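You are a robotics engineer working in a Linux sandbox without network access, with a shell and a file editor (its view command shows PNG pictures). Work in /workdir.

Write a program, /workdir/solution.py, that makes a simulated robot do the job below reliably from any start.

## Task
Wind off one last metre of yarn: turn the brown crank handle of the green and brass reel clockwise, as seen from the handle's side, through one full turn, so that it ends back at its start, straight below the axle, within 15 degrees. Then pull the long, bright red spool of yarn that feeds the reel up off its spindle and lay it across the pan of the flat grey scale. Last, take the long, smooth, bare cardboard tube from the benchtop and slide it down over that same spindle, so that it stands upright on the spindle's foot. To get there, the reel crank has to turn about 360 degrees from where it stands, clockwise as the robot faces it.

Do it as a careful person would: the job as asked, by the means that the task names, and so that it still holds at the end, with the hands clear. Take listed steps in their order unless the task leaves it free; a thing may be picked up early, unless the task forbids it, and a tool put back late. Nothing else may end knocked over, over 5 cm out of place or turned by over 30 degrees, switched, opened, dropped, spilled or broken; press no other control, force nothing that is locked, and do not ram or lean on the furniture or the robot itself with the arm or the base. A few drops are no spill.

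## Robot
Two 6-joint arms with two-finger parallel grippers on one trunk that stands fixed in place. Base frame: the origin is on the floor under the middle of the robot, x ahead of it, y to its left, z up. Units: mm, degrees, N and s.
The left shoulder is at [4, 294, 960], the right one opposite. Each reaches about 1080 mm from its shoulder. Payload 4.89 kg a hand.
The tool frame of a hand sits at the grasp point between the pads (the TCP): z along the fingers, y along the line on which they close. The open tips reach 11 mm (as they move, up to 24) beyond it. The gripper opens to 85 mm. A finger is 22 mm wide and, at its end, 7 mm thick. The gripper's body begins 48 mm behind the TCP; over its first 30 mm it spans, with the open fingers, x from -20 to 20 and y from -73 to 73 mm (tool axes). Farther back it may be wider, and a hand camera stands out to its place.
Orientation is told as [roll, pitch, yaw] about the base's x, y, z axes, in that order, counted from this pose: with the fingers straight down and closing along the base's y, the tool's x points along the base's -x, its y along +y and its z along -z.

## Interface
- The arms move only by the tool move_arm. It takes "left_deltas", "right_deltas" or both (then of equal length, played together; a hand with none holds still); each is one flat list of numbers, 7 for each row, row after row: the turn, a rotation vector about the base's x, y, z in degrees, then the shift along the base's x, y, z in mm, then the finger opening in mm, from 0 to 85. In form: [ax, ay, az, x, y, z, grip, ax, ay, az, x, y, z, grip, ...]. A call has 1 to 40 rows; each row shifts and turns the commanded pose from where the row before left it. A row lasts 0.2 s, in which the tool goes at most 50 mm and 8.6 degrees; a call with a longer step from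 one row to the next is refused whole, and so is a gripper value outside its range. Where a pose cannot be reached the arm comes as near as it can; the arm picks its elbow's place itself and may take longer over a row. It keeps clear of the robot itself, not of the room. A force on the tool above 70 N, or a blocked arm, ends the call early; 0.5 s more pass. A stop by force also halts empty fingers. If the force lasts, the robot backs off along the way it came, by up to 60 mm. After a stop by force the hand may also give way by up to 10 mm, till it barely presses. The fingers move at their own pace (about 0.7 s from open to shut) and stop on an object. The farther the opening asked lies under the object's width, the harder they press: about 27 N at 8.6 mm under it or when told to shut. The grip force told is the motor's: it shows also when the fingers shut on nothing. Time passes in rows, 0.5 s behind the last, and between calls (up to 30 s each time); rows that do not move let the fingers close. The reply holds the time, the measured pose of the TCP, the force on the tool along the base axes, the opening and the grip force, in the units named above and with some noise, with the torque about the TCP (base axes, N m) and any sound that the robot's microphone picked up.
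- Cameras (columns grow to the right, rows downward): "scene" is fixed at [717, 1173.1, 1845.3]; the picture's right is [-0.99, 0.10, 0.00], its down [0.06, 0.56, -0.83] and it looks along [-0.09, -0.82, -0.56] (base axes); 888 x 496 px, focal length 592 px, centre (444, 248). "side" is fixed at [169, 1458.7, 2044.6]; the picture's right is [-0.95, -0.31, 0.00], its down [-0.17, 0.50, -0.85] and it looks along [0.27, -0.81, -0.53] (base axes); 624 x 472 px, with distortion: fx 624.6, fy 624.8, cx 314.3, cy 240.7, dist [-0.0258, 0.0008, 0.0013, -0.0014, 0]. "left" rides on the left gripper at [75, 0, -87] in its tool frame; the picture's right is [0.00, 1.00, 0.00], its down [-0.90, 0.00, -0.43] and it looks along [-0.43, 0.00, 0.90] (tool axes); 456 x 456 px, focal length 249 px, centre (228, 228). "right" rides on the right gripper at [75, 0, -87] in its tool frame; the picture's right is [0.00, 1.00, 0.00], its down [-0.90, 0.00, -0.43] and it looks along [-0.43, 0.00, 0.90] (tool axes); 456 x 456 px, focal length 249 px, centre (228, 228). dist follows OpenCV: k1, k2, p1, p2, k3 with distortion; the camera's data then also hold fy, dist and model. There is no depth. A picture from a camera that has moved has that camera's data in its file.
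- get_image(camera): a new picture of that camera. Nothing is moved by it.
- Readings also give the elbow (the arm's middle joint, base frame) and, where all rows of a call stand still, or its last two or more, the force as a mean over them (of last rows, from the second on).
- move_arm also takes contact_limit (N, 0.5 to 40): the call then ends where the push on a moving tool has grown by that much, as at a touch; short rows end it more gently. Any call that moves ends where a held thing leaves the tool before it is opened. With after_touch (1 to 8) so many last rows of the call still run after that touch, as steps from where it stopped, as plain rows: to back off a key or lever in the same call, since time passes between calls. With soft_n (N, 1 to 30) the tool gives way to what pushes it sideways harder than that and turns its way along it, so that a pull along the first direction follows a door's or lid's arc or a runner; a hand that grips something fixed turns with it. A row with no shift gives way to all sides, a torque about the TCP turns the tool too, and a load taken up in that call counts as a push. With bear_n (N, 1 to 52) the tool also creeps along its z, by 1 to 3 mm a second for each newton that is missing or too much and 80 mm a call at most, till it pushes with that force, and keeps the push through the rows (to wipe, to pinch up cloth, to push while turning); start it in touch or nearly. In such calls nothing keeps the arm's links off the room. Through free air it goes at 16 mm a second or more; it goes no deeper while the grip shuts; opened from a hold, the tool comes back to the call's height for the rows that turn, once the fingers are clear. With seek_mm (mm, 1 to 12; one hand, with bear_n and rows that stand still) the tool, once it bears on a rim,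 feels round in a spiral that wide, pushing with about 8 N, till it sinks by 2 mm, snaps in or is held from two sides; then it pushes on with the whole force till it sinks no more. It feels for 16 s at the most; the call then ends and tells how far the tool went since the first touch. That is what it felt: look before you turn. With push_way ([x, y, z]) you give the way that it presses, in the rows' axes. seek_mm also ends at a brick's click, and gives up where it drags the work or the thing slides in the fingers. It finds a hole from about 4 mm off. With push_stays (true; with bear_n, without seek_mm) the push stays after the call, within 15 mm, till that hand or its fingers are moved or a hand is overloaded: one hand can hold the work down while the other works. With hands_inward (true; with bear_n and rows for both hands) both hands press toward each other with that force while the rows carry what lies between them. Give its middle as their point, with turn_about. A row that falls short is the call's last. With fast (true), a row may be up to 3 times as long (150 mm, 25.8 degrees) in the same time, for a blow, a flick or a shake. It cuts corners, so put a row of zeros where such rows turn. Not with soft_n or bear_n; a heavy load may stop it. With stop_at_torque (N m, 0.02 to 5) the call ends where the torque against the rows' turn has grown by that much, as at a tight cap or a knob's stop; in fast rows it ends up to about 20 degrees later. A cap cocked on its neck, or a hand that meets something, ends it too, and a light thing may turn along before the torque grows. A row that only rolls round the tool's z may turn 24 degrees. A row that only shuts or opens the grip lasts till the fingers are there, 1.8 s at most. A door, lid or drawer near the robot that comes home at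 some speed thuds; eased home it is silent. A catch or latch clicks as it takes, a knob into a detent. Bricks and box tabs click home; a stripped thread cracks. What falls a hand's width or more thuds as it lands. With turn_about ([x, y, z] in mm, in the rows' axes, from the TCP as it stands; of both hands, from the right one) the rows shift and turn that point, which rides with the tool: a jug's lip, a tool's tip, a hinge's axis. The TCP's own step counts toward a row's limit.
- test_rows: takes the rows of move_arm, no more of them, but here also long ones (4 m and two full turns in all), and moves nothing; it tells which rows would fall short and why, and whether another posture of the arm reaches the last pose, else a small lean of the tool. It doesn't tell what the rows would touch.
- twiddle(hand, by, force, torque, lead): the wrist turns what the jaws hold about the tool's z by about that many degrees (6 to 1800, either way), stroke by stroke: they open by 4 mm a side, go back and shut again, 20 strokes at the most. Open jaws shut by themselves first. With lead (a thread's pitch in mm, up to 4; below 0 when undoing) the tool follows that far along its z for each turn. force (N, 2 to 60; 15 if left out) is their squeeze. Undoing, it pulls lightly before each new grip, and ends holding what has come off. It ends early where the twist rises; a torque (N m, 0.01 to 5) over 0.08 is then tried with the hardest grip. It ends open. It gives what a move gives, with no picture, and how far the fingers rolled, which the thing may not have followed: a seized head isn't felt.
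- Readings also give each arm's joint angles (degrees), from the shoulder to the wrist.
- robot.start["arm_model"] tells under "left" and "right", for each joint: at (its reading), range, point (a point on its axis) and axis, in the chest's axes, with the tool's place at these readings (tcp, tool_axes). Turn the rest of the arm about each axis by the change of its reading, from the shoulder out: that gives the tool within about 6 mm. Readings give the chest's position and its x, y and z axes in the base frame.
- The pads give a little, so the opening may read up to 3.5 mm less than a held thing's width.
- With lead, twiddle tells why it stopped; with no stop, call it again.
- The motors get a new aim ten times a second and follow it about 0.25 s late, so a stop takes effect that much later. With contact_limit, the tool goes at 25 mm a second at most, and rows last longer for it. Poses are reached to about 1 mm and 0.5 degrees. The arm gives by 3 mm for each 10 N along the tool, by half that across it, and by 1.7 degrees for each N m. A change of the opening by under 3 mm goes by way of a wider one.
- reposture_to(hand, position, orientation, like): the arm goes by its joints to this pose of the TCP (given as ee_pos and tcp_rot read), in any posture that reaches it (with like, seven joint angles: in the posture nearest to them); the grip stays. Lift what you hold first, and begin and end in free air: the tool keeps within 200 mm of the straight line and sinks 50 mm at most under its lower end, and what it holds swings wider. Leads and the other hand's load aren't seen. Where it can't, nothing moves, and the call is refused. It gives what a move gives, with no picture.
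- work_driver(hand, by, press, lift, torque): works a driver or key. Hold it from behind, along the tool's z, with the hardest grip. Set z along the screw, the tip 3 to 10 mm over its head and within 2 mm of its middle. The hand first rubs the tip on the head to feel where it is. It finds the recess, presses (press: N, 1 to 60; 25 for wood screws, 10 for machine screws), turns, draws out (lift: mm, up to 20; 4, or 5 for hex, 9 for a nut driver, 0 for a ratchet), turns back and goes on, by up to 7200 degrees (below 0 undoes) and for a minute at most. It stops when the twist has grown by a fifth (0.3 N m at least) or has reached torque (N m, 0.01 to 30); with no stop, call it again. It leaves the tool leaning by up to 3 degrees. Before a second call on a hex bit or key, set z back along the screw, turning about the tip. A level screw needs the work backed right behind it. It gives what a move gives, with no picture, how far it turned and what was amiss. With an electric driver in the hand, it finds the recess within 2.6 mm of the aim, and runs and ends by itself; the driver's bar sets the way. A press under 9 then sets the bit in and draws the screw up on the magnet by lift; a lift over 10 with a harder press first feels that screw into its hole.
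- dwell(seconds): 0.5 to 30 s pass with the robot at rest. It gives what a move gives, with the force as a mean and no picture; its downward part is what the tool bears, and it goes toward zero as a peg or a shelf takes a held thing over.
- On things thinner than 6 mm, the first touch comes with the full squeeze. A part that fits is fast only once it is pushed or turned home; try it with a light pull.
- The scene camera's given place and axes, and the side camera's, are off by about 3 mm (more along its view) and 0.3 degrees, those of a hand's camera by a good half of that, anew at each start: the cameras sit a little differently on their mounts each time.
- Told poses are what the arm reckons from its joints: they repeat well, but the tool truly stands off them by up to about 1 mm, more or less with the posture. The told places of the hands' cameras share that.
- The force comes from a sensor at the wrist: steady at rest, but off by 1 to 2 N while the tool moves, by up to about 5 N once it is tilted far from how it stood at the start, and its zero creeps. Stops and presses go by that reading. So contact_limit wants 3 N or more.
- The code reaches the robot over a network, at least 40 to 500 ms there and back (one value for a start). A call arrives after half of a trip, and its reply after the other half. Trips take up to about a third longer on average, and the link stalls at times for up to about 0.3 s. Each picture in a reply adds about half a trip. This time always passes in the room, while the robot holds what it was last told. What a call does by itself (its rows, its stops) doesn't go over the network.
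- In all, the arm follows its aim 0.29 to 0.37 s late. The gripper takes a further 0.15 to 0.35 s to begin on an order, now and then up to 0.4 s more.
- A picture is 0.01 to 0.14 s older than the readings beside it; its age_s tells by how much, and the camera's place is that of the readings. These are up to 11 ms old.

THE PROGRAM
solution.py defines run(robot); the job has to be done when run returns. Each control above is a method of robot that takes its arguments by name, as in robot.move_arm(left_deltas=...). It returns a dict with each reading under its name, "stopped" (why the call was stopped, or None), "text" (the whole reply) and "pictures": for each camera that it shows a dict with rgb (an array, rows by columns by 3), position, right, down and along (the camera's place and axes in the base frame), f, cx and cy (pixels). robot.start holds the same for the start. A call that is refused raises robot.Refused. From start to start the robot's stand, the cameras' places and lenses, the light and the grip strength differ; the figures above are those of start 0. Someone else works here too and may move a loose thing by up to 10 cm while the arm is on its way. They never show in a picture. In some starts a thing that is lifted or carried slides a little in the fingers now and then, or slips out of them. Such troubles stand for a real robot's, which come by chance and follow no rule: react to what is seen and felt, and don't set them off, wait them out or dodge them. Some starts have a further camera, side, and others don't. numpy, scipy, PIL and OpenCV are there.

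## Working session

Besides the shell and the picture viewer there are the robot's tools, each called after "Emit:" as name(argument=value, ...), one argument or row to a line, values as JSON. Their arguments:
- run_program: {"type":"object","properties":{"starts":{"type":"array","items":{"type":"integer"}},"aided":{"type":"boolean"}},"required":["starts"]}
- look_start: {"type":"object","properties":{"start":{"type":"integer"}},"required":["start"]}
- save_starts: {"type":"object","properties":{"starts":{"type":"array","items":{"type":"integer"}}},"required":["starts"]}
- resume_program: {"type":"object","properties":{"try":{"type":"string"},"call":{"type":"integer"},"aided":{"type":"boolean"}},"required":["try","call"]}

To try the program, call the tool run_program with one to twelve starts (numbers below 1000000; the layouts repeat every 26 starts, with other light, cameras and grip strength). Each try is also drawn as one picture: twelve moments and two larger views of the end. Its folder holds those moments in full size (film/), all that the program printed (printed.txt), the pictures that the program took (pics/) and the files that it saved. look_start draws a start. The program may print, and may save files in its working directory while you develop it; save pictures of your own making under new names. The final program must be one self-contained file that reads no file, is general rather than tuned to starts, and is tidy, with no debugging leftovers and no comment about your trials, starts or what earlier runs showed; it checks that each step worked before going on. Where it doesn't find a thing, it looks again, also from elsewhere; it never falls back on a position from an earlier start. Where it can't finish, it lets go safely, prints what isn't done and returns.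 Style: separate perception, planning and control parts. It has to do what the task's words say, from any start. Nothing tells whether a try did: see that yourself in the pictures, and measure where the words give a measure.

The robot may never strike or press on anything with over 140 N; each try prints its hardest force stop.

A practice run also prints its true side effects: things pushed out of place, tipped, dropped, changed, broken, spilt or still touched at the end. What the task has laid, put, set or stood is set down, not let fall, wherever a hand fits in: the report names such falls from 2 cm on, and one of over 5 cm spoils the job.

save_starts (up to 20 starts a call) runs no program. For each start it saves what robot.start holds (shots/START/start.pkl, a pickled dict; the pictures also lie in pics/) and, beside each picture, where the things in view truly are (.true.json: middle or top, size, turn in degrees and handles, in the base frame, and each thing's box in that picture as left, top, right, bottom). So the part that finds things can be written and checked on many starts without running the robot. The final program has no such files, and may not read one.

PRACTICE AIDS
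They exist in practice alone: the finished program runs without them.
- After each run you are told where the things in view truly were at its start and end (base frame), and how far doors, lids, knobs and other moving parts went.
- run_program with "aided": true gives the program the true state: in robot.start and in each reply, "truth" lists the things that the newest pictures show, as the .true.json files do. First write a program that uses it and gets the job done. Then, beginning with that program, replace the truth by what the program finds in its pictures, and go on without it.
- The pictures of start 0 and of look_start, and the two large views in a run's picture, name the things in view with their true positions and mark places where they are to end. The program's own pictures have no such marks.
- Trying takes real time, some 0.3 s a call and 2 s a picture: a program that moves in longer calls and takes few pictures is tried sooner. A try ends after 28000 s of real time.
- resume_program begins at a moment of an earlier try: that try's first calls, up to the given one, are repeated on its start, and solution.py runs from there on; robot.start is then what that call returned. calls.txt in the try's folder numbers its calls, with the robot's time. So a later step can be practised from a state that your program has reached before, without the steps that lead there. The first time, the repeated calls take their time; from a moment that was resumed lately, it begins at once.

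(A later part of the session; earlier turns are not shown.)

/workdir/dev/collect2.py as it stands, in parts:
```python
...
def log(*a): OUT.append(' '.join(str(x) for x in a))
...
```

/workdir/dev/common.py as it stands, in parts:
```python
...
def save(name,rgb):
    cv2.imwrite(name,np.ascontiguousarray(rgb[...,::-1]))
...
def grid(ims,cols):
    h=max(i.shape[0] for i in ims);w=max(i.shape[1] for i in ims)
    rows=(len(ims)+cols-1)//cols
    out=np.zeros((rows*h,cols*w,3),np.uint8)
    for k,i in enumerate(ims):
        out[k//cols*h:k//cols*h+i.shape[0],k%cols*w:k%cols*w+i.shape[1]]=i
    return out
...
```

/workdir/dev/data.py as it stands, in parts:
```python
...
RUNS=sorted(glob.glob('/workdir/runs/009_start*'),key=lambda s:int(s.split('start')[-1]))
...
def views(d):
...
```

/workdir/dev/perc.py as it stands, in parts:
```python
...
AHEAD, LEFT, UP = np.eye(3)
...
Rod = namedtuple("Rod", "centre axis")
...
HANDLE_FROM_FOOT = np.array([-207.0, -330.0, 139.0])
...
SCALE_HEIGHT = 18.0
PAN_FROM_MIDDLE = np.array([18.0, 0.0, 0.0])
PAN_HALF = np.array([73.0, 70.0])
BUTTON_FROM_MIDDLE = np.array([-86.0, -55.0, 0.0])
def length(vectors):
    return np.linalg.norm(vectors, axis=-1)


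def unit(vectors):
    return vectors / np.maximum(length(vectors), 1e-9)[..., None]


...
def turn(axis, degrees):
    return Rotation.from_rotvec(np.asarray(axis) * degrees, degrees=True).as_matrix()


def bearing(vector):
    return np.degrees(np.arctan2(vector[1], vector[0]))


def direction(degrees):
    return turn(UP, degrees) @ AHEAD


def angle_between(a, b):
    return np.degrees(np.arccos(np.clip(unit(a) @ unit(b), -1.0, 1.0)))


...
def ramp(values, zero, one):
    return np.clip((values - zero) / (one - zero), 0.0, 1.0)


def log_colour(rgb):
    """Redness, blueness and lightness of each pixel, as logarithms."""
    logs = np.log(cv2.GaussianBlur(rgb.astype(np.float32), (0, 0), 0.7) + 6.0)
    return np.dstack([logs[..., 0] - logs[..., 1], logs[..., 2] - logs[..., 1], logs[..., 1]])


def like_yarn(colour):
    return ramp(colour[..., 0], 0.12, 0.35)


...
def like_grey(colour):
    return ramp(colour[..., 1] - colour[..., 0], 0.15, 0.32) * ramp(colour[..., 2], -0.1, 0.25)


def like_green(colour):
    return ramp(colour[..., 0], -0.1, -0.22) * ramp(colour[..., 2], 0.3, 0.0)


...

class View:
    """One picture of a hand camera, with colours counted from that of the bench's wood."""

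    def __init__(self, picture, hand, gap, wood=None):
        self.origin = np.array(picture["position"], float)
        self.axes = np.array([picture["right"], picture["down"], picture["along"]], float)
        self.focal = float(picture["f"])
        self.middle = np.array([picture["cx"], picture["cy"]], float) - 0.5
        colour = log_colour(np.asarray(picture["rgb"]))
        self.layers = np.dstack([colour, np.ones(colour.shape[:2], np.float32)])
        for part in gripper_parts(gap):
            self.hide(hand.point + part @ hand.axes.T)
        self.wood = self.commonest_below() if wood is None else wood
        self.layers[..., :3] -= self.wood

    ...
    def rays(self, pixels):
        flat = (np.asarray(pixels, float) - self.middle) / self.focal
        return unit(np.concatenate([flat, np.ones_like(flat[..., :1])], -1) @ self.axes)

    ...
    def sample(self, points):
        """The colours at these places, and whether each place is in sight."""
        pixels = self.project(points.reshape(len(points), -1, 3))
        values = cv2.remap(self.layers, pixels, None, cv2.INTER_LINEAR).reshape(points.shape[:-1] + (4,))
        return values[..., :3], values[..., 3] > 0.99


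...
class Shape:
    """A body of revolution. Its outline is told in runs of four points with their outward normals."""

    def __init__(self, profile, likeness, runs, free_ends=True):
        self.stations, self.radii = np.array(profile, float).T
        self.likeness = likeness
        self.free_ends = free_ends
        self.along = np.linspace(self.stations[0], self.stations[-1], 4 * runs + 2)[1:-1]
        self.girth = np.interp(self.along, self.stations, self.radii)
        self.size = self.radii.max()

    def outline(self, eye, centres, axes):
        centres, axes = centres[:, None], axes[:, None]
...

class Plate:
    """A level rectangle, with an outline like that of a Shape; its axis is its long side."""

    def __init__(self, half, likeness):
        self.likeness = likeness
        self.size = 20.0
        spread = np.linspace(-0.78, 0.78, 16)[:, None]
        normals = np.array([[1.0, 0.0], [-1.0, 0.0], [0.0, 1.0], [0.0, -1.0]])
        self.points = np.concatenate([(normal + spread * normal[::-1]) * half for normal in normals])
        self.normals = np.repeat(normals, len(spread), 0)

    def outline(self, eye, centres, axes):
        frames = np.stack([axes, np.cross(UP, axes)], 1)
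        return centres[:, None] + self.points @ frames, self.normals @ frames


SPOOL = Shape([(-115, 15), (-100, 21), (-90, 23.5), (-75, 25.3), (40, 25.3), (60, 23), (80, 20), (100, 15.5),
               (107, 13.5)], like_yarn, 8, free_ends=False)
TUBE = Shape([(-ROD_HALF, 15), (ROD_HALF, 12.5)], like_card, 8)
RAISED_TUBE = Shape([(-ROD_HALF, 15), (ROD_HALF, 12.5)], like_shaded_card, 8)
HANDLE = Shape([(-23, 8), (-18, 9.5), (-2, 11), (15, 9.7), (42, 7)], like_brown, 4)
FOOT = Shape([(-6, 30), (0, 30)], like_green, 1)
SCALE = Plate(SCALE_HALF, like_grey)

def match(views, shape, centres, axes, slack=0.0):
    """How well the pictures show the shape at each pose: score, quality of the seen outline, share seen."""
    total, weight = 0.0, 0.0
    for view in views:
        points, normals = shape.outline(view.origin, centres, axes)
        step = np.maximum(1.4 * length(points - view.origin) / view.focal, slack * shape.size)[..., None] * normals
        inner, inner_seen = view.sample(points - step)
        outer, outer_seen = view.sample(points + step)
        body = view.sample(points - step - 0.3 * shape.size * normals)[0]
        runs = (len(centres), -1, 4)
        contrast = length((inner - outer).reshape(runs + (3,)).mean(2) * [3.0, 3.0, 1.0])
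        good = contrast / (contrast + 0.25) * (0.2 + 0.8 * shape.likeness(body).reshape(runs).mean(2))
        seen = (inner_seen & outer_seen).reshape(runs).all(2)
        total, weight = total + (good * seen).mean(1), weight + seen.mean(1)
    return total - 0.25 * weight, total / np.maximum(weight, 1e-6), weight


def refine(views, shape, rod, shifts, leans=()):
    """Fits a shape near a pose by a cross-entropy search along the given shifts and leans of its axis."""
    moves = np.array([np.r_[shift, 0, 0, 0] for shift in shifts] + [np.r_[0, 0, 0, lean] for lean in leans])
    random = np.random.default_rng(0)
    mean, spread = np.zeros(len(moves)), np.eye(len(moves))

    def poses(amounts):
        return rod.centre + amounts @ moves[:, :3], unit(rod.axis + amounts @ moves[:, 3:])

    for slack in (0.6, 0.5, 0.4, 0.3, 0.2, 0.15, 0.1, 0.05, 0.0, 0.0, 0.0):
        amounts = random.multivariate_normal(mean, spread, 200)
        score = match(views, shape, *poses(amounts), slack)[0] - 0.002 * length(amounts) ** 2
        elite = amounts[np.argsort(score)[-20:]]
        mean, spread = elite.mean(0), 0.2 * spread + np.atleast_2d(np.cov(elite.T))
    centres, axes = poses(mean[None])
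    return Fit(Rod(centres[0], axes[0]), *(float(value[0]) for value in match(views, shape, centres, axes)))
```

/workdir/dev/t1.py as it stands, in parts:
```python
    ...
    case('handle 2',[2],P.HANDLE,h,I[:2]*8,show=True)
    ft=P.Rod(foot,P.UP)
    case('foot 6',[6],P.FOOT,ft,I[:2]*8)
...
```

View /workdir/dev/a.png

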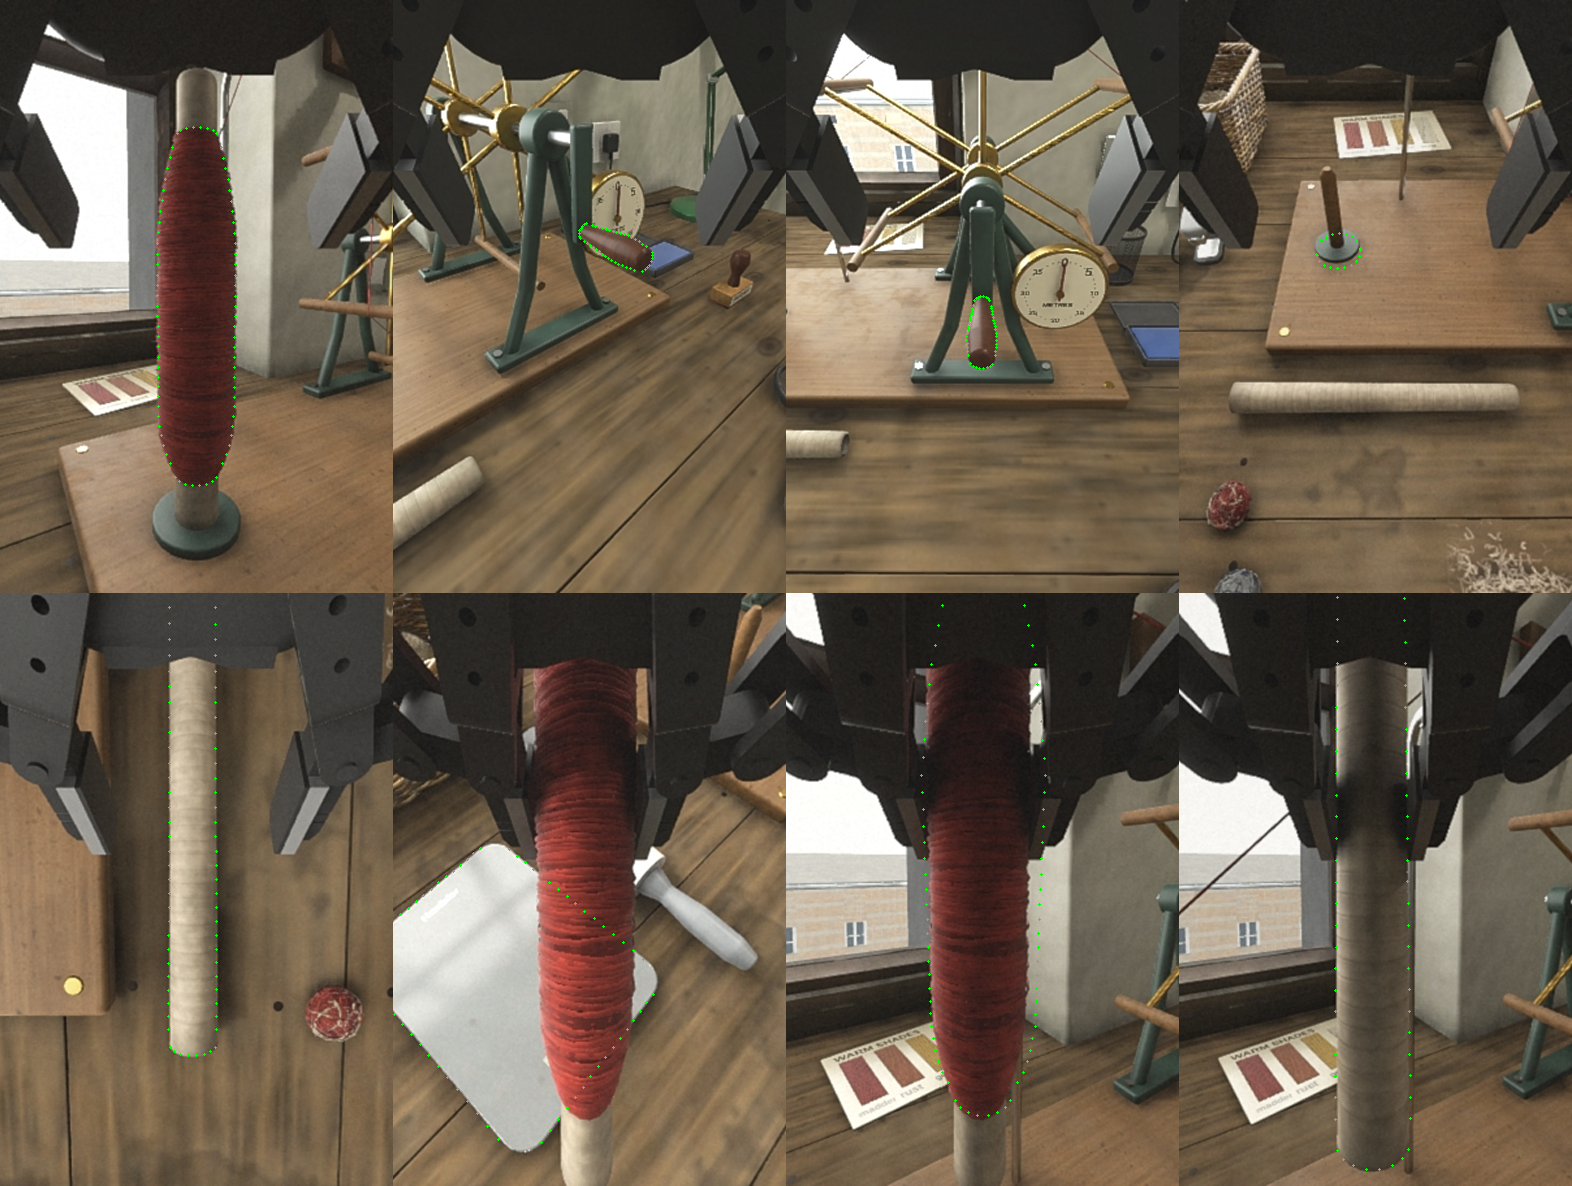

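```bash
cd /workdir/dev; python3 - <<'E'
s=open('perc.py').read()
s=s.replace('''class Plate:''','''class Squashed:
    """A soft shape that the fingers have pressed to a share of its width."""

    def __init__(self, shape, across, share):
        self.shape, self.likeness, self.size = shape, shape.likeness, shape.size
        self.press = np.eye(3) + (share - 1.0) * np.outer(across, across)

    def outline(self, eye, centres, axes):
        middles = centres[:, None]
        points, normals = self.shape.outline(middles + (eye - middles) @ np.linalg.inv(self.press), centres, axes)
        return middles + (points - middles) @ self.press, normals


class Plate:''')
s=s.replace("return ramp(colour[..., 0], -0.1, -0.22) * ramp(colour[..., 2], 0.3, 0.0)","return ramp(colour[..., 0], -0.08, -0.18)")
open('perc.py','w').write(s)
E
cat > t2.py <<'E'
from data import *
I=np.eye(3);COP='threaded madder yarn cop';TUBE='empty paper tube'
res={}
for d in RUNS[::2]:
    V=views(d);X,Y,_=V[0].truth[COP]['centre'];foot=np.array([X,Y,878.])
    def case(name,ks,shape,rod,shifts,leans=()):
        f=P.refine([V[k] for k in ks],shape,rod,shifts,leans);res.setdefault(name,[]).append([*(f.place.centre-rod.centre),P.angle_between(f.place.axis,rod.axis),f.quality*100])
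    for r in(23,24,25,26,27):
        case(f'foot {r}',[6,13,18,20],P.Shape([(-6,r),(0,r)],P.like_green,1),P.Rod(foot,P.UP),I*3)
    for r in(5,6,7,8,9):
        case(f'spindle {r}',[13,18],P.Shape([(5,r),(105,r)],P.like_brown,4),P.Rod(foot,P.UP),I*3)
    for k in(.66,.7,.74,.78,.82):
      for ks in([7],[10]):
        R=V[ks[0]].hand.axes;a=R@[-.866,0,-.5];n=np.cross(a,R[:,1])
        case(f'held {ks} {k}',ks,P.Squashed(P.SPOOL,R[:,1],k),P.Rod(np.array(V[ks[0]].truth[COP]['centre']),a),[a*5,n*3,R[:,1]*1.5],[n*.03,R[:,1]*.015])
    for k in(.94,.97,1,1.03):
        case(f'cop {k}',[6],P.Shape(np.c_[P.SPOOL.stations,P.SPOOL.radii*k],P.like_yarn,8,False),P.Rod(foot+[0,0,140],P.UP),I*5)
for k,v in sorted(res.items()): print(k,np.mean(v,0),np.std(v,0))
V=views(RUNS[7]);save('a.png',grid([cv2.resize(V[k].rgb[::-1,::-1][y:y+110,x:x+110],None,fx=4,fy=4,interpolation=cv2.INTER_CUBIC) for k,x,y in((13,140,110),(18,165,210),(8,165,210))],3))
E
python3 t2.py
```

```text
cop 0.94 [ 2.2 -1.2  0.6  0.  76.1] [1.7 1.6 1.1 0.  2.4]
cop 0.97 [ 3.2 -1.7  0.5  0.  79. ] [1.4 1.5 1.  0.  0.5]
cop 1 [ 3.8 -1.8  0.4  0.  79.6] [1.5 1.5 1.1 0.  0.9]
cop 1.03 [ 4.8 -2.1  0.5  0.  79.4] [1.8 1.4 1.3 0.  1.4]
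foot 23 [-2.2  1.1 -9.5  0.  46.7] [2.6 1.8 3.1 0.  1.4]
foot 24 [-2.   0.8 -8.8  0.  46.7] [2.8 1.4 3.2 0.  1.7]
foot 25 [-2.7  0.9 -7.3  0.  46.7] [2.4 1.1 2.4 0.  1.4]
foot 26 [-3.6  0.9 -5.7  0.  46.9] [1.8 1.1 1.8 0.  1.2]
foot 27 [-3.1  0.7 -5.8  0.  46.6] [1.8 1.1 1.6 0.  1.3]
held [10] 0.66 [ 1.5 -1.1 -1.3  1.2 71.7] [0.5 0.6 0.7 0.6 4.7]
held [10] 0.7 [ 1.3 -0.9 -2.2  1.2 68.7] [0.8 0.5 0.7 0.3 8.1]
held [10] 0.74 [-0.1  0.7 -3.9  2.  61.8] [ 2.1  1.7  1.8  0.9 11.2]
held [10] 0.78 [-1.1  1.5 -4.4  3.3 55.8] [ 3.2  3.8  1.8  1.3 11.4]
held [10] 0.82 [-1.2  2.5 -3.   4.1 42.5] [2.6 3.  1.1 1.7 8.2]
held [7] 0.66 [ 0.9 -0.2  0.4  1.9 72.9] [0.7 0.6 1.4 0.8 5.8]
held [7] 0.7 [ 2.  -0.6  0.4  1.6 73.8] [1.2 1.4 0.7 0.6 6.2]
held [7] 0.74 [ 4.2 -1.2 -1.3  1.7 63.7] [1.5 0.6 0.8 1.2 9.5]
held [7] 0.78 [ 4.1 -1.3 -2.9  2.7 54.5] [0.9 0.6 3.  1.1 9.3]
held [7] 0.82 [ 4.9 -1.3 -2.3  2.  45. ] [1.9 1.3 2.7 0.8 4. ]
spindle 5 [-2.6 -1.2 -1.2  0.  66.2] [3.  1.2 1.5 0.  1.8]
spindle 6 [-1.6 -0.4 -2.2  0.  74. ] [3.6 1.2 1.7 0.  1.1]
spindle 7 [-1.5 -0.3 -2.7  0.  77.7] [3.  1.1 1.3 0.  1.7]
spindle 8 [-1.  -0.2 -2.9  0.  78.4] [3.3 1.1 2.2 0.  2.3]
spindle 9 [-0.7 -0.1 -3.5  0.  76.8] [3.3 1.1 2.3 0.  2.7]
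```

View /workdir/dev/a.png

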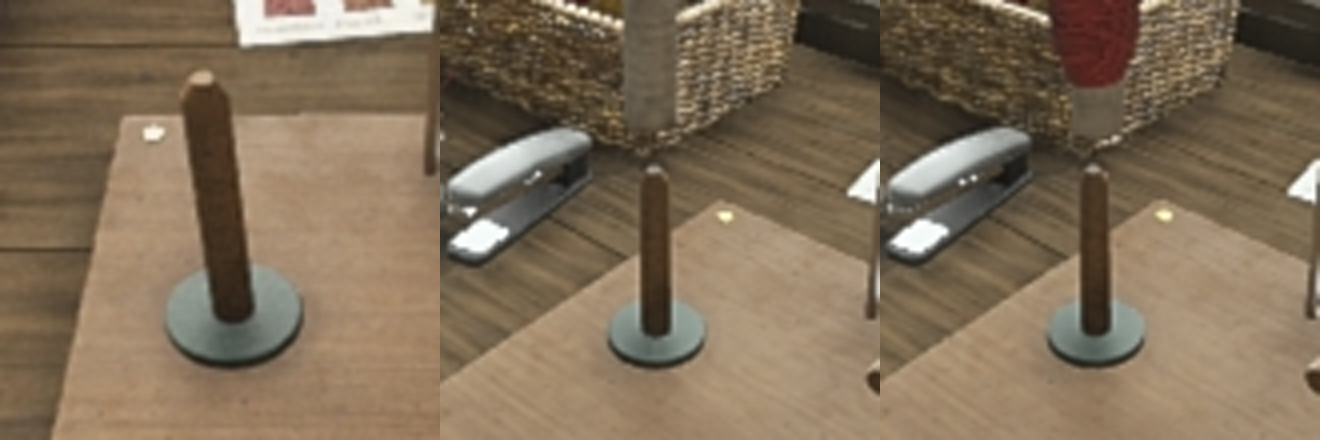

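```bash
cd /workdir/dev; python3 - <<'E'
s=open('perc.py').read()
s=s.replace("return ramp(colour[..., 0], -0.08, -0.18)","return ramp(colour[..., 0], -0.1, -0.22) * ramp(colour[..., 2], 0.3, 0.0)")
s=s.replace("FOOT = Shape([(-6, 30), (0, 30)], like_green, 1)","SPINDLE = Shape([(3, 8.5), (102, 7.5)], like_brown, 4)")
s=s.replace("""        self.size = self.radii.max()
""","""        self.size = self.radii.max()
        self.half = np.array([np.ptp(self.stations) / 2, self.girth.mean()])
""")
s=s.replace("""        self.likeness = likeness
        self.size = 20.0
""","""        self.half, self.likeness, self.size = half, likeness, 20.0
""")
s+='''

def best_of(views, shape, centres, axes, penalty=0.0):
    """The one of many poses at which the pictures show the shape best."""
    centres, axes = np.broadcast_arrays(centres, axes)
    centres, axes = centres.reshape(-1, 3), axes.reshape(-1, 3)
    best = np.argmax(match(views, shape, centres, axes, 0.45)[0] - np.ravel(penalty))
    return Rod(centres[best], axes[best])


def trusted(fits, quality=0.45, seen=0.5):
    """The place of the best of these fits if it is convincing, else None."""
    good = [fit for fit in fits if fit.quality >= quality and fit.seen >= seen]
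    return max(good, key=lambda fit: fit.score).place if good else None


def find_upright(views, shape, centre, spread=8.0):
    """Finds a shape that stands upright near the given place."""
    return trusted([refine(views, shape, Rod(centre, UP), np.eye(3) * spread)], seen=0.6 * len(views))


def find_standing_spool(views):
    """Tries the spool at all depths behind each large red patch."""
    fits = []
    for view in views:
        red = (like_yarn(view.layers) * view.layers[..., 3] > 0.6).astype(np.uint8)
        _, _, boxes, middles = cv2.connectedComponentsWithStats(cv2.morphologyEx(red, cv2.MORPH_OPEN, np.ones((3, 3))))
        for patch in 1 + np.argsort(-boxes[1:, cv2.CC_STAT_AREA])[:3]:
            centres = view.origin + np.arange(250, 1300, 8)[:, None] * view.rays(middles[patch])
            rod = best_of(views, SPOOL, centres + np.arange(-60, 61, 20)[:, None, None] * UP, UP)
            fits.append(refine(views, SPOOL, rod, np.eye(3) * 12))
    return trusted(fits, quality=0.6, seen=0.6 * len(views))


def find_reel_heading(views, foot):
    """The way that the reel's axle points, from where its green stand shows around the spindle."""
    leg = np.linspace([-111, 58, 15], [-111, 35, 72], 5).tolist() + np.linspace([-111, 31, 92], [-111, 15, 182], 6).tolist()
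    sole = np.linspace([-111, 10, 4], [-111, 80, 4], 4).tolist()
    stand = np.concatenate([np.array(leg + sole) * [1, side, 1] for side in (-1, 1)]) + HANDLE_FROM_FOOT * LEFT
    headings = np.arange(-60.0, 60.0, 0.5)
    points = foot + np.array([stand @ turn(UP, heading).T for heading in headings])
    votes = [like_green(colour) * seen for colour, seen in (view.sample(points) for view in views)]
    share = np.convolve(np.max(np.mean(votes, 2), 0), np.ones(3) / 3, "same")
    return headings[np.argmax(share)] if share.max() > 0.35 else None


def find_handle(views, centre, axle):
    return trusted([refine(views, HANDLE, Rod(centre, axle), np.eye(3) * 9)], quality=0.42, seen=0.7 * len(views))


def patches_from_above(view, shape, height, count):
    """The places on a level plane where a patch of the shape's colour, length and width shows best."""
    cell = 4.0
    grid = np.stack(np.meshgrid(np.arange(150, 1250, cell), np.arange(-750, 950, cell), [height], indexing="ij"), -1)[:, :, 0]
    colour, seen = view.sample(grid)
    plan = ((shape.likeness(colour) - 0.4) * seen).astype(np.float32)
    offsets = np.moveaxis(np.indices((81, 81)) - 40, 0, -1) * cell
    bearings = np.arange(0.0, 180.0, 5.0)
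    answers = []
    for degrees in bearings:
        outside = (np.abs(offsets @ turn(UP, degrees)[:2, :2]) - shape.half).max(-1)
        core, rim = outside <= 0, (outside > 3) & (outside < 18)
        answers.append(cv2.filter2D(plan, -1, (core / core.sum() - rim / rim.sum()).astype(np.float32)))
    answer, which = np.max(answers, 0), np.argmax(answers, 0)
    for _ in range(count):
        peak = np.unravel_index(np.argmax(answer), answer.shape)
        yield Rod(grid[peak], direction(bearings[which[peak]]))
        answer[length(grid - grid[peak]) < 60] = -1.0


def find_lying(views, shape, height):
    """Finds a rod that lies at about this height; its axis points to its narrow end."""
    fits = []
    for view in views:
        for centre, axis in patches_from_above(view, shape, height, 2):
            across = np.cross(UP, axis)
            shifts = [8 * axis, 4 * across, 10 * unit(view.origin - centre)]
            fits += [refine(views, shape, Rod(centre, way * axis), shifts, [0.04 * across, 0.03 * UP]) for way in (1, -1)]
    return trusted(fits, quality=0.45, seen=0.55)


def find_scale(views, top):
    """Finds the middle of the scale's pan; the axis points away from the end with the tare button."""
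    body = trusted([refine(views, SCALE, rod, [8 * AHEAD, 8 * LEFT], [0.05 * np.cross(UP, rod.axis)])
                    for view in views for rod in patches_from_above(view, SCALE, top, 2)], quality=0.42, seen=0.55)
    if body is None:
        return None
    spots = np.array([BUTTON_FROM_MIDDLE + 6 * direction(degrees) for degrees in range(0, 360, 45)])
    spots = body.centre + np.array([spots @ turn(UP, bearing(way * body.axis)).T for way in (1, -1)])
    dark = np.max([((1 - like_grey(colour)) * (1 - like_yarn(colour)) * seen).mean(1)
                   for colour, seen in (view.sample(spots) for view in views)], 0)
    axis = body.axis * (1 if dark[0] >= dark[1] else -1)
    return Rod(body.centre + PAN_FROM_MIDDLE * axis * (abs(dark[0] - dark[1]) > 0.3), axis)


def find_held(views, shape, rod, across):
    """Finds a rod between the fingers; it may have slid along itself or swung about the line of closing."""
    normal = np.cross(rod.axis, across)
    slide, swing, sink = (part[..., None] for part in np.meshgrid(
        np.arange(-105, 106, 7), np.radians(np.arange(-36, 37, 3)), (-7, 0, 7), indexing="ij"))
    axes = np.cos(swing) * rod.axis + np.sin(swing) * normal
    rod = best_of(views, shape, rod.centre + slide * axes + sink * normal, axes, 0.0003 * abs(slide) + 0.05 * abs(swing))
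    fit = refine(views, shape, rod, [5 * rod.axis, 4 * normal, 1.5 * across], [0.04 * normal, 0.012 * across])
    return trusted([fit], seen=0.3)
'''
s=s.replace("PAN_FROM_MIDDLE = np.array([18.0, 0.0, 0.0])","PAN_FROM_MIDDLE = 18.0")
open('perc.py','w').write(s)
E
cat > t3.py <<'E'
from data import *
import time
COP='threaded madder yarn cop';TUBE='empty paper tube'
res={};last=[]
orig=P.trusted
def spy(fits,quality=.45,seen=.5):
    last[:]=fits;return orig(fits,quality,seen)
P.trusted=spy
rng=np.random.default_rng(0)
def case(name,fn,rod):
    t=time.time();r=fn();t=time.time()-t
    if r is None: print('MISS',name,d[-7:],[(round(f.quality,2),round(f.seen,2)) for f in last]);return
    q=[f.quality for f in last if np.linalg.norm(f.place.centre-r.centre)<25];o=[f.quality for f in last if np.linalg.norm(f.place.centre-rod.centre)>150 and f.seen>.5]
    res.setdefault(name,[]).append([*(r.centre-rod.centre),P.angle_between(r.axis,rod.axis),max(q)*100,max(o+[0])*100,t])
for d in RUNS:
    V=views(d);X,Y,_=V[0].truth[COP]['centre'];foot=np.array([X,Y,878.])
    g=lambda *ks:[V[k] for k in ks]
    cop=P.Rod(foot+[0,0,140],P.UP)
    case('cop survey',lambda:P.find_standing_spool(g(0,1)),cop)
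    case('cop survey R',lambda:P.find_standing_spool(g(1)),cop)
    print(P.find_reel_heading(g(0,1),foot+rng.uniform(-6,6,3)),end=' ')
    tb=P.Rod(np.array([X-200,Y-50,863.75]),-P.LEFT)
    for ks in([0,1],[13],[15],[14]): case(f'tube {ks}',lambda:P.find_lying(g(*ks),P.TUBE,864+rng.uniform(-3,3)),tb)
    sc=P.Rod(np.array([X-42,Y+391.3,868.]),P.direction(4))
    for ks in([0,1],[9],[10],[12]): case(f'scale {ks}',lambda:P.find_scale(g(*ks),868+rng.uniform(-3,3)),sc)
    t=V[12].truth[COP];case('laid',lambda:P.find_lying(g(12),P.SPOOL,893),P.Rod(np.array(t['centre']),P.direction(-45)))
    for ks,key in(([7,8],COP),([10],COP),([16],TUBE),([17],TUBE),([17,18],TUBE)):
        R=V[ks[0]].hand.axes;a=R@[-.866,0,-.5];n=np.cross(a,R[:,1]);c=np.array(V[ks[0]].truth[key]['centre'])
        sh=P.Squashed(P.SPOOL,R[:,1],34/50.6) if key==COP else P.RAISED_TUBE
        a2=P.turn(R[:,1],rng.uniform(-20,20))@a
        case(f'held {ks}',lambda:P.find_held(g(*ks),sh,P.Rod(c+rng.uniform(-60,60)*a2+n*rng.uniform(-4,4),a2),R[:,1]),P.Rod(c,a))
print()
for k,v in res.items():
    v=np.array(v);print(f'{k:16s} n',len(v),'mean',v[:,:4].mean(0),'max',abs(v[:,:4]).max(0),'q',v[:,4].min().round(),'other',v[:,5].max().round(),'t',v[:,6].mean().round(1))
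E
python3 t3.py
```

```text
2.0 MISS held [17] _start9 [(0.37, 0.75)]
-3.0 MISS held [16] start10 [(0.42, 0.7)]
MISS held [17] start10 [(0.41, 0.65)]
0.5 -4.0 MISS scale [10] start12 [(0.58, 0.5), (0.14, 0.69)]
MISS held [17] start12 [(0.38, 0.7)]
-0.5 MISS held [17] start13 [(0.38, 0.8)]
-3.0 MISS held [17] start14 [(0.34, 0.9)]
-0.5 -0.5 MISS held [17] start16 [(0.38, 0.85)]
-3.0 MISS held [17] start17 [(0.4, 0.8)]
1.0 MISS held [17] start18 [(0.43, 0.7)]
-1.5 MISS held [17] start19 [(0.39, 0.7)]
-0.5 MISS held [10] start20 [(0.44, 0.9)]

cop survey       n 12 mean [ 2.3  0.2 -3.1  0. ] max [6.4 2.5 7.1 0. ] q 77.0 other 38.0 t 0.7
cop survey R     n 12 mean [ 92.7  36.6 -83.    0. ] max [211.3  90.  198.8   0. ] q 71.0 other 72.0 t 0.2
tube [0, 1]      n 12 mean [ 3.8 -0.2 -1.6  1.4] max [10.3  3.5  8.   1.9] q 62.0 other 62.0 t 1.1
tube [13]        n 12 mean [ 3.5  1.  -4.4  0.6] max [6.4 2.7 8.  1.7] q 50.0 other 0.0 t 0.4
tube [15]        n 12 mean [  1.2   9.1 -15.  149.3] max [  3.8  12.9  19.4 179.2] q 58.0 other 0.0 t 0.4
tube [14]        n 12 mean [ 4.6  8.7 -7.2  1. ] max [ 7.8 13.9 10.4  1.3] q 62.0 other 62.0 t 0.4
scale [0, 1]     n 12 mean [-14.4  -2.2   0.2   0.2] max [21.   5.2  2.9  0.5] q 74.0 other 51.0 t 0.7
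scale [9]        n 12 mean [-16.5  -2.1   0.7   0.3] max [20.7  4.6  2.8  0.9] q 53.0 other 0.0 t 0.3
scale [10]       n 11 mean [ 1.4 -0.5 -0.7  0.8] max [3.4 2.3 3.  1.9] q 51.0 other 0.0 t 0.3
scale [12]       n 12 mean [ 0.4 -0.2  0.1  0.2] max [4.3 2.5 2.5 0.7] q 52.0 other 0.0 t 0.3
laid             n 12 mean [ 4.2 -3.2 -7.1  0.4] max [ 7.   4.7 10.   0.6] q 81.0 other 0.0 t 0.4
held [7, 8]      n 12 mean [0.5 0.3 0.7 1.2] max [3.2 1.6 1.8 1.8] q 64.0 other 0.0 t 0.2
held [10]        n 11 mean [-39.5  39.8 -21.6  23.4] max [77.  78.3 57.2 41.3] q 46.0 other 0.0 t 0.1
held [16]        n 11 mean [  2.   48.2 -10.4  15.2] max [ 2.9 90.3 31.7 24.2] q 49.0 other 0.0 t 0.1
held [17, 18]    n 12 mean [-0.6  0.   0.7  0.7] max [3.9 1.7 2.7 1.3] q 58.0 other 0.0 t 0.2
held [17]        n 3 mean [  9.7  -8.3 -34.2   9.9] max [12.9 11.1 42.7 12.3] q 46.0 other 0.0 t 0.1
```

```bash
cd /workdir/dev; python3 - <<'E'
s=open('perc.py').read()
a=s.index('def log_colour');b=s.index('def like_yarn')
s=s[:a]+'''def tones(rgb):
    """Redness, blueness and lightness, as logarithms, of colours that are counted from that of the bench's wood."""
    red, green, blue = np.moveaxis(np.log(np.maximum(rgb, 0.02)), -1, 0)
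    return red - green, blue - green, green


'''+s[b:]
a=s.index('def like_yarn');b=s.index('class View')
s=s[:a]+'''def like_yarn(rgb):
    red, _, _ = tones(rgb)
    return ramp(red, 0.12, 0.35)


def like_card(rgb):
    red, blue, light = tones(rgb)
    return ramp(blue - red, 0.0, 0.1) * ramp(blue - red, 0.42, 0.3) * ramp(light, -0.2, 0.15)


def like_shaded_card(rgb):
    red, blue, light = tones(rgb)
    return ramp(blue - red, -0.2, -0.05) * ramp(blue - red, 0.45, 0.3) * ramp(light, -1.6, -1.0)


def like_grey(rgb):
    red, blue, light = tones(rgb)
    return ramp(blue - red, 0.15, 0.32) * ramp(light, -0.1, 0.25)


def like_green(rgb):
    red, _, light = tones(rgb)
    return ramp(red, -0.1, -0.22) * ramp(light, 0.3, 0.0)


def like_brown(rgb):
    red, _, light = tones(rgb)
    return ramp(red, -0.15, 0.05) * ramp(light, 0.3, -0.2)


'''+s[b:]
s=s.replace('''        colour = log_colour(np.asarray(picture["rgb"]))
''','''        colour = cv2.GaussianBlur(np.asarray(picture["rgb"], np.float32), (0, 0), 0.7) + 6.0
''').replace("self.layers[..., :3] -= self.wood","self.layers[..., :3] /= self.wood")
s=s.replace("like_yarn(view.layers) *","like_yarn(view.layers[..., :3]) *")
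a=s.index('def match');b=s.index('def refine')
s=s[:a]+'''def match(views, shape, centres, axes, slack=0.0):
    """How well the pictures show the shape at each pose: score, quality of the seen outline, share seen."""
    total, weight = 0.0, 0.0
    for view in views:
        points, normals = shape.outline(view.origin, centres, axes)
        edge = np.maximum(1.4 * length(points - view.origin) / view.focal, slack * shape.size)[..., None]
        wide = edge + 0.3 * shape.size
        (body, _), (inner, inner_seen), (outer, outer_seen), (beyond, _) = (
            view.sample(points + offset * normals) for offset in (-wide, -edge, edge, wide))
        body, inner, outer, beyond = (run_means(colour) for colour in (body, inner, outer, beyond))
        step = (inner - outer) / (0.2 + (body + beyond).mean(-1, keepdims=True) / 2)
        contrast = length(step - 0.7 * step.mean(-1, keepdims=True))
        likeness = shape.likeness(body) * (1.0 - shape.distinct * shape.likeness(beyond))
        seen = run_means((inner_seen & outer_seen)[..., None])[..., 0] == 1
        total = total + (contrast / (contrast + 0.15) * (0.2 + 0.8 * likeness) * seen).mean(1)
        weight = weight + seen.mean(1)
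    return total - 0.3 * weight, total / np.maximum(weight, 1e-6), weight


'''+s[b:]
s=s.replace('def match(','''def run_means(values):
    return values.reshape(len(values), -1, 4, values.shape[-1]).mean(2)


def match(''')
s=s.replace("def __init__(self, profile, likeness, runs, free_ends=True):","def __init__(self, profile, likeness, distinct, runs, free_ends=True):")
s=s.replace("""        self.likeness = likeness
        self.free_ends = free_ends""","""        self.likeness, self.distinct, self.free_ends = likeness, distinct, free_ends""")
s=s.replace("self.shape, self.likeness, self.size = shape, shape.likeness, shape.size","self.shape, self.likeness, self.distinct, self.size = shape, shape.likeness, shape.distinct, shape.size")
s=s.replace("self.half, self.likeness, self.size = half, likeness, 20.0","self.half, self.likeness, self.distinct, self.size = half, likeness, 0.7, 20.0")
s=s.replace("like_yarn, 8,","like_yarn, 0.9, 8,").replace("like_card, 8)","like_card, 0.5, 8)").replace("like_shaded_card, 8)","like_shaded_card, 0.0, 8)").replace("like_brown, 4)","like_brown, 0.0, 4)")
s=s.replace("match(views, shape, centres, axes, 0.45)","match(views, shape, centres, axes, 0.25)")
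open('perc.py','w').write(s)
E
sed -i "/case('foot/d" t1.py; sed -i "s/    ft=P.Rod(foot,P.UP)/    ft=P.Rod(foot,P.UP);case('spindle 18',[18],P.SPINDLE,ft,I[:2]*5);case('spindle 13,18',[13,18],P.SPINDLE,ft,I*5)/; s/a=R@\[-.866,0,-.5\];n=np.cross(a,R\[:,1\])/a=R@[-.866,0,-.5];n=np.cross(a,R[:,1]);shape=P.Squashed(shape,R[:,1],.67) if key==COP else shape/" t1.py; python3 t1.py
cat > t2.py <<'E'
from data import *
I=np.eye(3);COP='threaded madder yarn cop';TUBE='empty paper tube'
res={}
for d in RUNS[::2]:
    V=views(d);X,Y,_=V[0].truth[COP]['centre'];foot=np.array([X,Y,878.])
    tb=P.Rod(np.array([X-200,Y-50,863.75]),-P.LEFT)
    for a in(13.5,14,14.5,15,15.5):
      for b in (11,11.5,12,12.5,13):
        sh=P.Shape([(-140,a),(140,b)],P.like_card,.5,8)
        for k in(13,15): res.setdefault(k,[]).append(P.refine([V[k]],sh,tb,I[:2]*2,[I[0]*.01]).quality*100)
        sh=P.Shape([(-140,a),(140,b)],P.like_shaded_card,0,8)
        res.setdefault(20,[]).append(P.refine([V[20]],sh,P.Rod(np.array(V[20].truth[TUBE]['centre']),P.UP),[V[20].axes[0]*2,I[2]*2],[V[20].axes[0]*.01]).quality*100)
for k,v in res.items(): print(k);print(np.array(v).reshape(-1,5,5).mean(0))
print(V[0].truth[TUBE])
E
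python3 t2.py
```

```text
cop survey       mean [ 1.   0.2 -0.8  0. ] maxdev [7.  2.9 8.6] ang 0.0 q 6.4 6.8 seen 15.0 t 1.1
cop 6            mean [ 3.8 -2.5  0.5  0. ] maxdev [3.1 3.  2.2] ang 0.0 q 6.2 6.6 seen 10.0 t 0.6
cop 5,6          mean [0.1 0.  0.3 0. ] maxdev [3.5 2.2 3.9] ang 0.0 q 5.7 6.3 seen 20.0 t 1.1
handle 2,3       mean [-0.6 -1.7 -1.2  0. ] maxdev [9.  9.9 4.7] ang 0.0 q 3.9 4.9 seen 20.0 t 0.7
handle 2         mean [ 1.  -6.7  0.   0. ] maxdev [4.  2.4 0. ] ang 0.0 q 3.0 3.9 seen 10.0 t 0.4
spindle 18       mean [-0.7 -0.2  0.   0. ] maxdev [5.4 6.4 0. ] ang 0.0 q 6.3 7.1 seen 10.0 t 0.4
spindle 13,18    mean [-1.2 -0.5  0.7  0. ] maxdev [6.1 2.7 5.2] ang 0.0 q 6.6 7.2 seen 20.0 t 0.7
tube survey      mean [2.5 0.9 0.  0.2] maxdev [2.6 4.2 0. ] ang 0.5 q 5.3 6.0 seen 20.0 t 1.1
tube 13          mean [1.3 1.6 0.  0.2] maxdev [3.2 3.8 0. ] ang 0.4 q 4.3 5.5 seen 10.0 t 0.6
tube 13 z        mean [ 3.   1.2 -4.8  1. ] maxdev [2.8 2.3 3.6] ang 1.5 q 4.5 5.9 seen 10.0 t 0.6
tube 15          mean [ 0.6 -2.   0.   0.3] maxdev [1.6 3.3 0. ] ang 0.6 q 4.2 5.9 seen 7.0 t 0.6
scale 0          mean [ 0.4 -0.6  0.   0.2] maxdev [4.5 3.5 0. ] ang 0.3 q 7.3 7.8 seen 10.0 t 0.4
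scale 9          mean [ 0.1 -1.1  0.   0.3] maxdev [3.9 2.8 0. ] ang 0.9 q 4.5 5.2 seen 9.0 t 0.4
scale 10         mean [ 2.4 -0.5  0.   0.8] maxdev [3.7 2.5 0. ] ang 1.8 q 4.4 5.9 seen 5.0 t 0.4
scale 12         mean [ 0.9 -0.   0.   0.2] maxdev [3.7 2.  0. ] ang 0.7 q 4.5 6.2 seen 10.0 t 0.4
held cop 7       mean [-0.5  0.2 -3.5  5.4] maxdev [ 5.   2.3 25.3] ang 17.6 q 4.8 6.8 seen 4.0 t 0.6
held cop 7,8     mean [-0.2  0.1  0.6  1.1] maxdev [3.  1.7 1.3] ang 2.1 q 5.1 6.0 seen 14.0 t 1.2
held cop 10      mean [-4.6  4.3 -0.3  8.3] maxdev [20.  18.9 10.6] ang 18.8 q 4.3 6.6 seen 3.0 t 0.6
held cop 10,11   mean [ 1.1 -1.4  0.   1.6] maxdev [3.9 3.9 3.4] ang 2.4 q 5.1 5.9 seen 14.0 t 1.2
held tube 16     mean [ 0.6 11.1 -3.5  4. ] maxdev [ 2.4 21.7 14. ] ang 8.2 q 3.3 5.8 seen 4.0 t 0.6
held tube 17     mean [-0.6 -0.9  3.2  1.9] maxdev [6.6 4.2 8.1] ang 4.6 q 4.7 6.3 seen 4.0 t 0.6
held tube 17,18  mean [-1.  -0.2  0.1  0.9] maxdev [4.  1.7 3.3] ang 2.0 q 5.2 5.8 seen 13.0 t 1.1
tube on          mean [-0.   0.3 -0.7  0.2] maxdev [3.3 1.4 3. ] ang 0.4 q 5.3 5.7 seen 19.0 t 1.1
13
[[49.6 48.8 47.8 46.5 44.9]
 [48.6 47.3 45.9 44.7 41.9]
 [47.5 45.5 43.6 41.1 41.3]
 [45.3 42.8 41.  40.1 38.8]
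 [42.3 40.7 38.4 37.6 36.7]]
15
[[50.1 48.9 48.3 44.7 41.7]
 [46.3 42.4 40.4 38.9 34. ]
 [38.5 37.5 35.6 35.7 30.9]
 [35.8 32.7 30.4 31.6 30.4]
 [31.1 31.3 30.  30.  29.6]]
20
[[53.3 53.2 54.2 57.9 60.4]
 [50.8 50.7 55.7 58.6 59.4]
 [48.3 54.  57.6 57.7 60.4]
 [49.1 53.6 55.6 58.2 58.5]
 [50.4 54.3 57.2 55.8 56.7]]
{'name': 'empty paper tube', 'centre': [550.0, -90.0, 864.0], 'size': [30.0, 30.0, 280.0], 'yaw': 90.0, 'tilt': 90, 'foot_top_z': [848.0, 880.0]}
```

```bash
cd /workdir/dev; python3 - <<'E'
s=open('perc.py').read()
a=s.index('def tones');b=s.index('class View')
s=s[:a]+'''def tones(rgb):
    """Redness, blueness and lightness of each pixel, as logarithms."""
    logs = np.log(cv2.GaussianBlur(np.asarray(rgb, np.float32), (0, 0), 0.7) + 6.0)
    return np.dstack([logs[..., 0] - logs[..., 1], logs[..., 2] - logs[..., 1], logs[..., 1]])


def like_yarn(colour):
    return ramp(colour[..., 0], 0.12, 0.35)


def like_card(colour):
    pale = colour[..., 1] - colour[..., 0]
    return ramp(pale, 0.0, 0.1) * ramp(pale, 0.42, 0.3) * ramp(colour[..., 2], -0.2, 0.15)


def like_shaded_card(colour):
    pale = colour[..., 1] - colour[..., 0]
    return ramp(pale, -0.2, -0.05) * ramp(pale, 0.45, 0.3) * ramp(colour[..., 2], -1.6, -1.0)


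def like_grey(colour):
    return ramp(colour[..., 1] - colour[..., 0], 0.15, 0.32) * ramp(colour[..., 2], -0.1, 0.25)


def like_green(colour):
    return ramp(colour[..., 0], -0.1, -0.22) * ramp(colour[..., 2], 0.3, 0.0)


def like_brown(colour):
    return ramp(colour[..., 0], -0.15, 0.05) * ramp(colour[..., 2], 0.3, -0.2)


'''+s[b:]
s=s.replace('''        colour = cv2.GaussianBlur(np.asarray(picture["rgb"], np.float32), (0, 0), 0.7) + 6.0
''','''        colour = tones(picture["rgb"])
''').replace("self.layers[..., :3] /= self.wood","self.layers[..., :3] -= self.wood")
s=s.replace("like_yarn(view.layers[..., :3]) *","like_yarn(view.layers) *")
s=s.replace('''        step = (inner - outer) / (0.2 + (body + beyond).mean(-1, keepdims=True) / 2)
        contrast = length(step - 0.7 * step.mean(-1, keepdims=True))
''','''        contrast = length((inner - outer) * [3.0, 3.0, 1.0])
''').replace("contrast + 0.15","contrast + 0.25")
open('perc.py','w').write(s)
E
python3 t1.py; python3 t2.py
```

```text
cop survey       mean [ 1.5  0.2 -0.9  0. ] maxdev [6.6 3.  8.6] ang 0.0 q 8.0 8.4 seen 15.0 t 1.1
cop 6            mean [ 4.6 -2.8  0.2  0. ] maxdev [3.  3.2 2.3] ang 0.0 q 7.5 8.1 seen 10.0 t 0.6
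cop 5,6          mean [ 0.6 -0.   1.   0. ] maxdev [3.6 1.9 2.3] ang 0.0 q 7.3 8.1 seen 20.0 t 1.1
handle 2,3       mean [-1.8  0.5  0.1  0. ] maxdev [1.4 2.5 2.8] ang 0.0 q 5.8 6.3 seen 20.0 t 0.7
handle 2         mean [-1.5 -1.2  0.   0. ] maxdev [ 8.8 10.9  0. ] ang 0.0 q 5.0 5.7 seen 10.0 t 0.4
spindle 18       mean [-0.7 -0.3  0.   0. ] maxdev [5.6 6.5 0. ] ang 0.0 q 7.3 8.1 seen 10.0 t 0.4
spindle 13,18    mean [-0.8 -0.4  0.1  0. ] maxdev [5.7 2.8 3.3] ang 0.0 q 7.5 8.1 seen 20.0 t 0.7
tube survey      mean [2.9 0.4 0.  0.3] maxdev [2.5 3.6 0. ] ang 0.6 q 6.3 7.0 seen 20.0 t 1.1
tube 13          mean [1.7 1.  0.  0.3] maxdev [3.  2.2 0. ] ang 0.4 q 4.9 6.5 seen 10.0 t 0.6
tube 13 z        mean [ 3.1  1.3 -4.1  0.9] maxdev [3.  1.9 3.7] ang 1.7 q 5.1 6.8 seen 10.0 t 0.6
tube 15          mean [ 0.7 -1.7  0.   0.2] maxdev [2.  3.5 0. ] ang 0.5 q 5.6 7.1 seen 7.0 t 0.6
scale 0          mean [ 0.2 -0.7  0.   0.1] maxdev [4.4 3.6 0. ] ang 0.3 q 7.5 8.2 seen 10.0 t 0.4
scale 9          mean [ 0.2 -1.   0.   0.2] maxdev [3.9 2.5 0. ] ang 0.8 q 5.1 5.6 seen 9.0 t 0.4
scale 10         mean [ 1.9 -0.4  0.   0.8] maxdev [2.4 1.4 0. ] ang 2.2 q 5.0 6.5 seen 6.0 t 0.4
scale 12         mean [ 0.7 -0.1  0.   0.2] maxdev [3.6 2.2 0. ] ang 0.7 q 5.8 6.7 seen 10.0 t 0.4
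held cop 7       mean [  0.6  -0.5 -18.4  12.3] maxdev [ 7.   3.6 25.4] ang 18.6 q 6.4 8.0 seen 4.0 t 0.6
held cop 7,8     mean [0.2 0.1 0.6 1.5] maxdev [3.2 1.6 1.5] ang 2.5 q 6.6 7.5 seen 14.0 t 1.2
held cop 10      mean [-12.2  11.9  -1.   13.4] maxdev [20.5 21.4  6.1] ang 18.0 q 6.5 8.1 seen 4.0 t 0.6
held cop 10,11   mean [ 1.5 -1.6 -0.1  1.6] maxdev [4.  3.9 3.4] ang 3.5 q 6.8 7.4 seen 14.0 t 1.2
held tube 16     mean [ 0.4  4.5 -1.3  2.1] maxdev [ 1.9 14.1 16.8] ang 4.5 q 5.3 7.0 seen 4.0 t 0.6
held tube 17     mean [-2.1  0.2  3.1  1.6] maxdev [6.7 3.7 8.7] ang 3.8 q 5.7 6.9 seen 4.0 t 0.6
held tube 17,18  mean [-0.6 -0.1  0.2  0.7] maxdev [3.4 1.8 3. ] ang 1.4 q 5.8 6.6 seen 14.0 t 1.2
tube on          mean [-0.   0.5 -0.1  0.2] maxdev [3.4 1.5 3.3] ang 0.5 q 5.9 6.4 seen 19.0 t 1.2
13
[[58.  57.4 56.8 55.5 54.1]
 [56.9 56.4 56.  54.5 51.9]
 [56.2 55.1 54.  52.3 49.9]
 [55.  53.5 51.8 50.3 48.5]
 [53.3 51.2 48.9 47.6 45.4]]
15
[[56.9 56.8 56.2 55.  53.3]
 [54.5 52.1 48.9 48.3 47.9]
 [46.9 45.8 46.  44.1 39.9]
 [42.6 41.4 39.7 39.6 38.3]
 [39.5 38.4 38.  39.7 40.3]]
20
[[59.  59.9 61.6 63.3 65.1]
 [58.7 61.1 62.  62.7 62.8]
 [56.6 62.2 62.3 62.9 65. ]
 [58.1 61.1 61.9 63.7 64.1]
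 [61.9 59.1 62.3 62.1 62.5]]
{'name': 'empty paper tube', 'centre': [550.0, -90.0, 864.0], 'size': [30.0, 30.0, 280.0], 'yaw': 90.0, 'tilt': 90, 'foot_top_z': [848.0, 880.0]}
```

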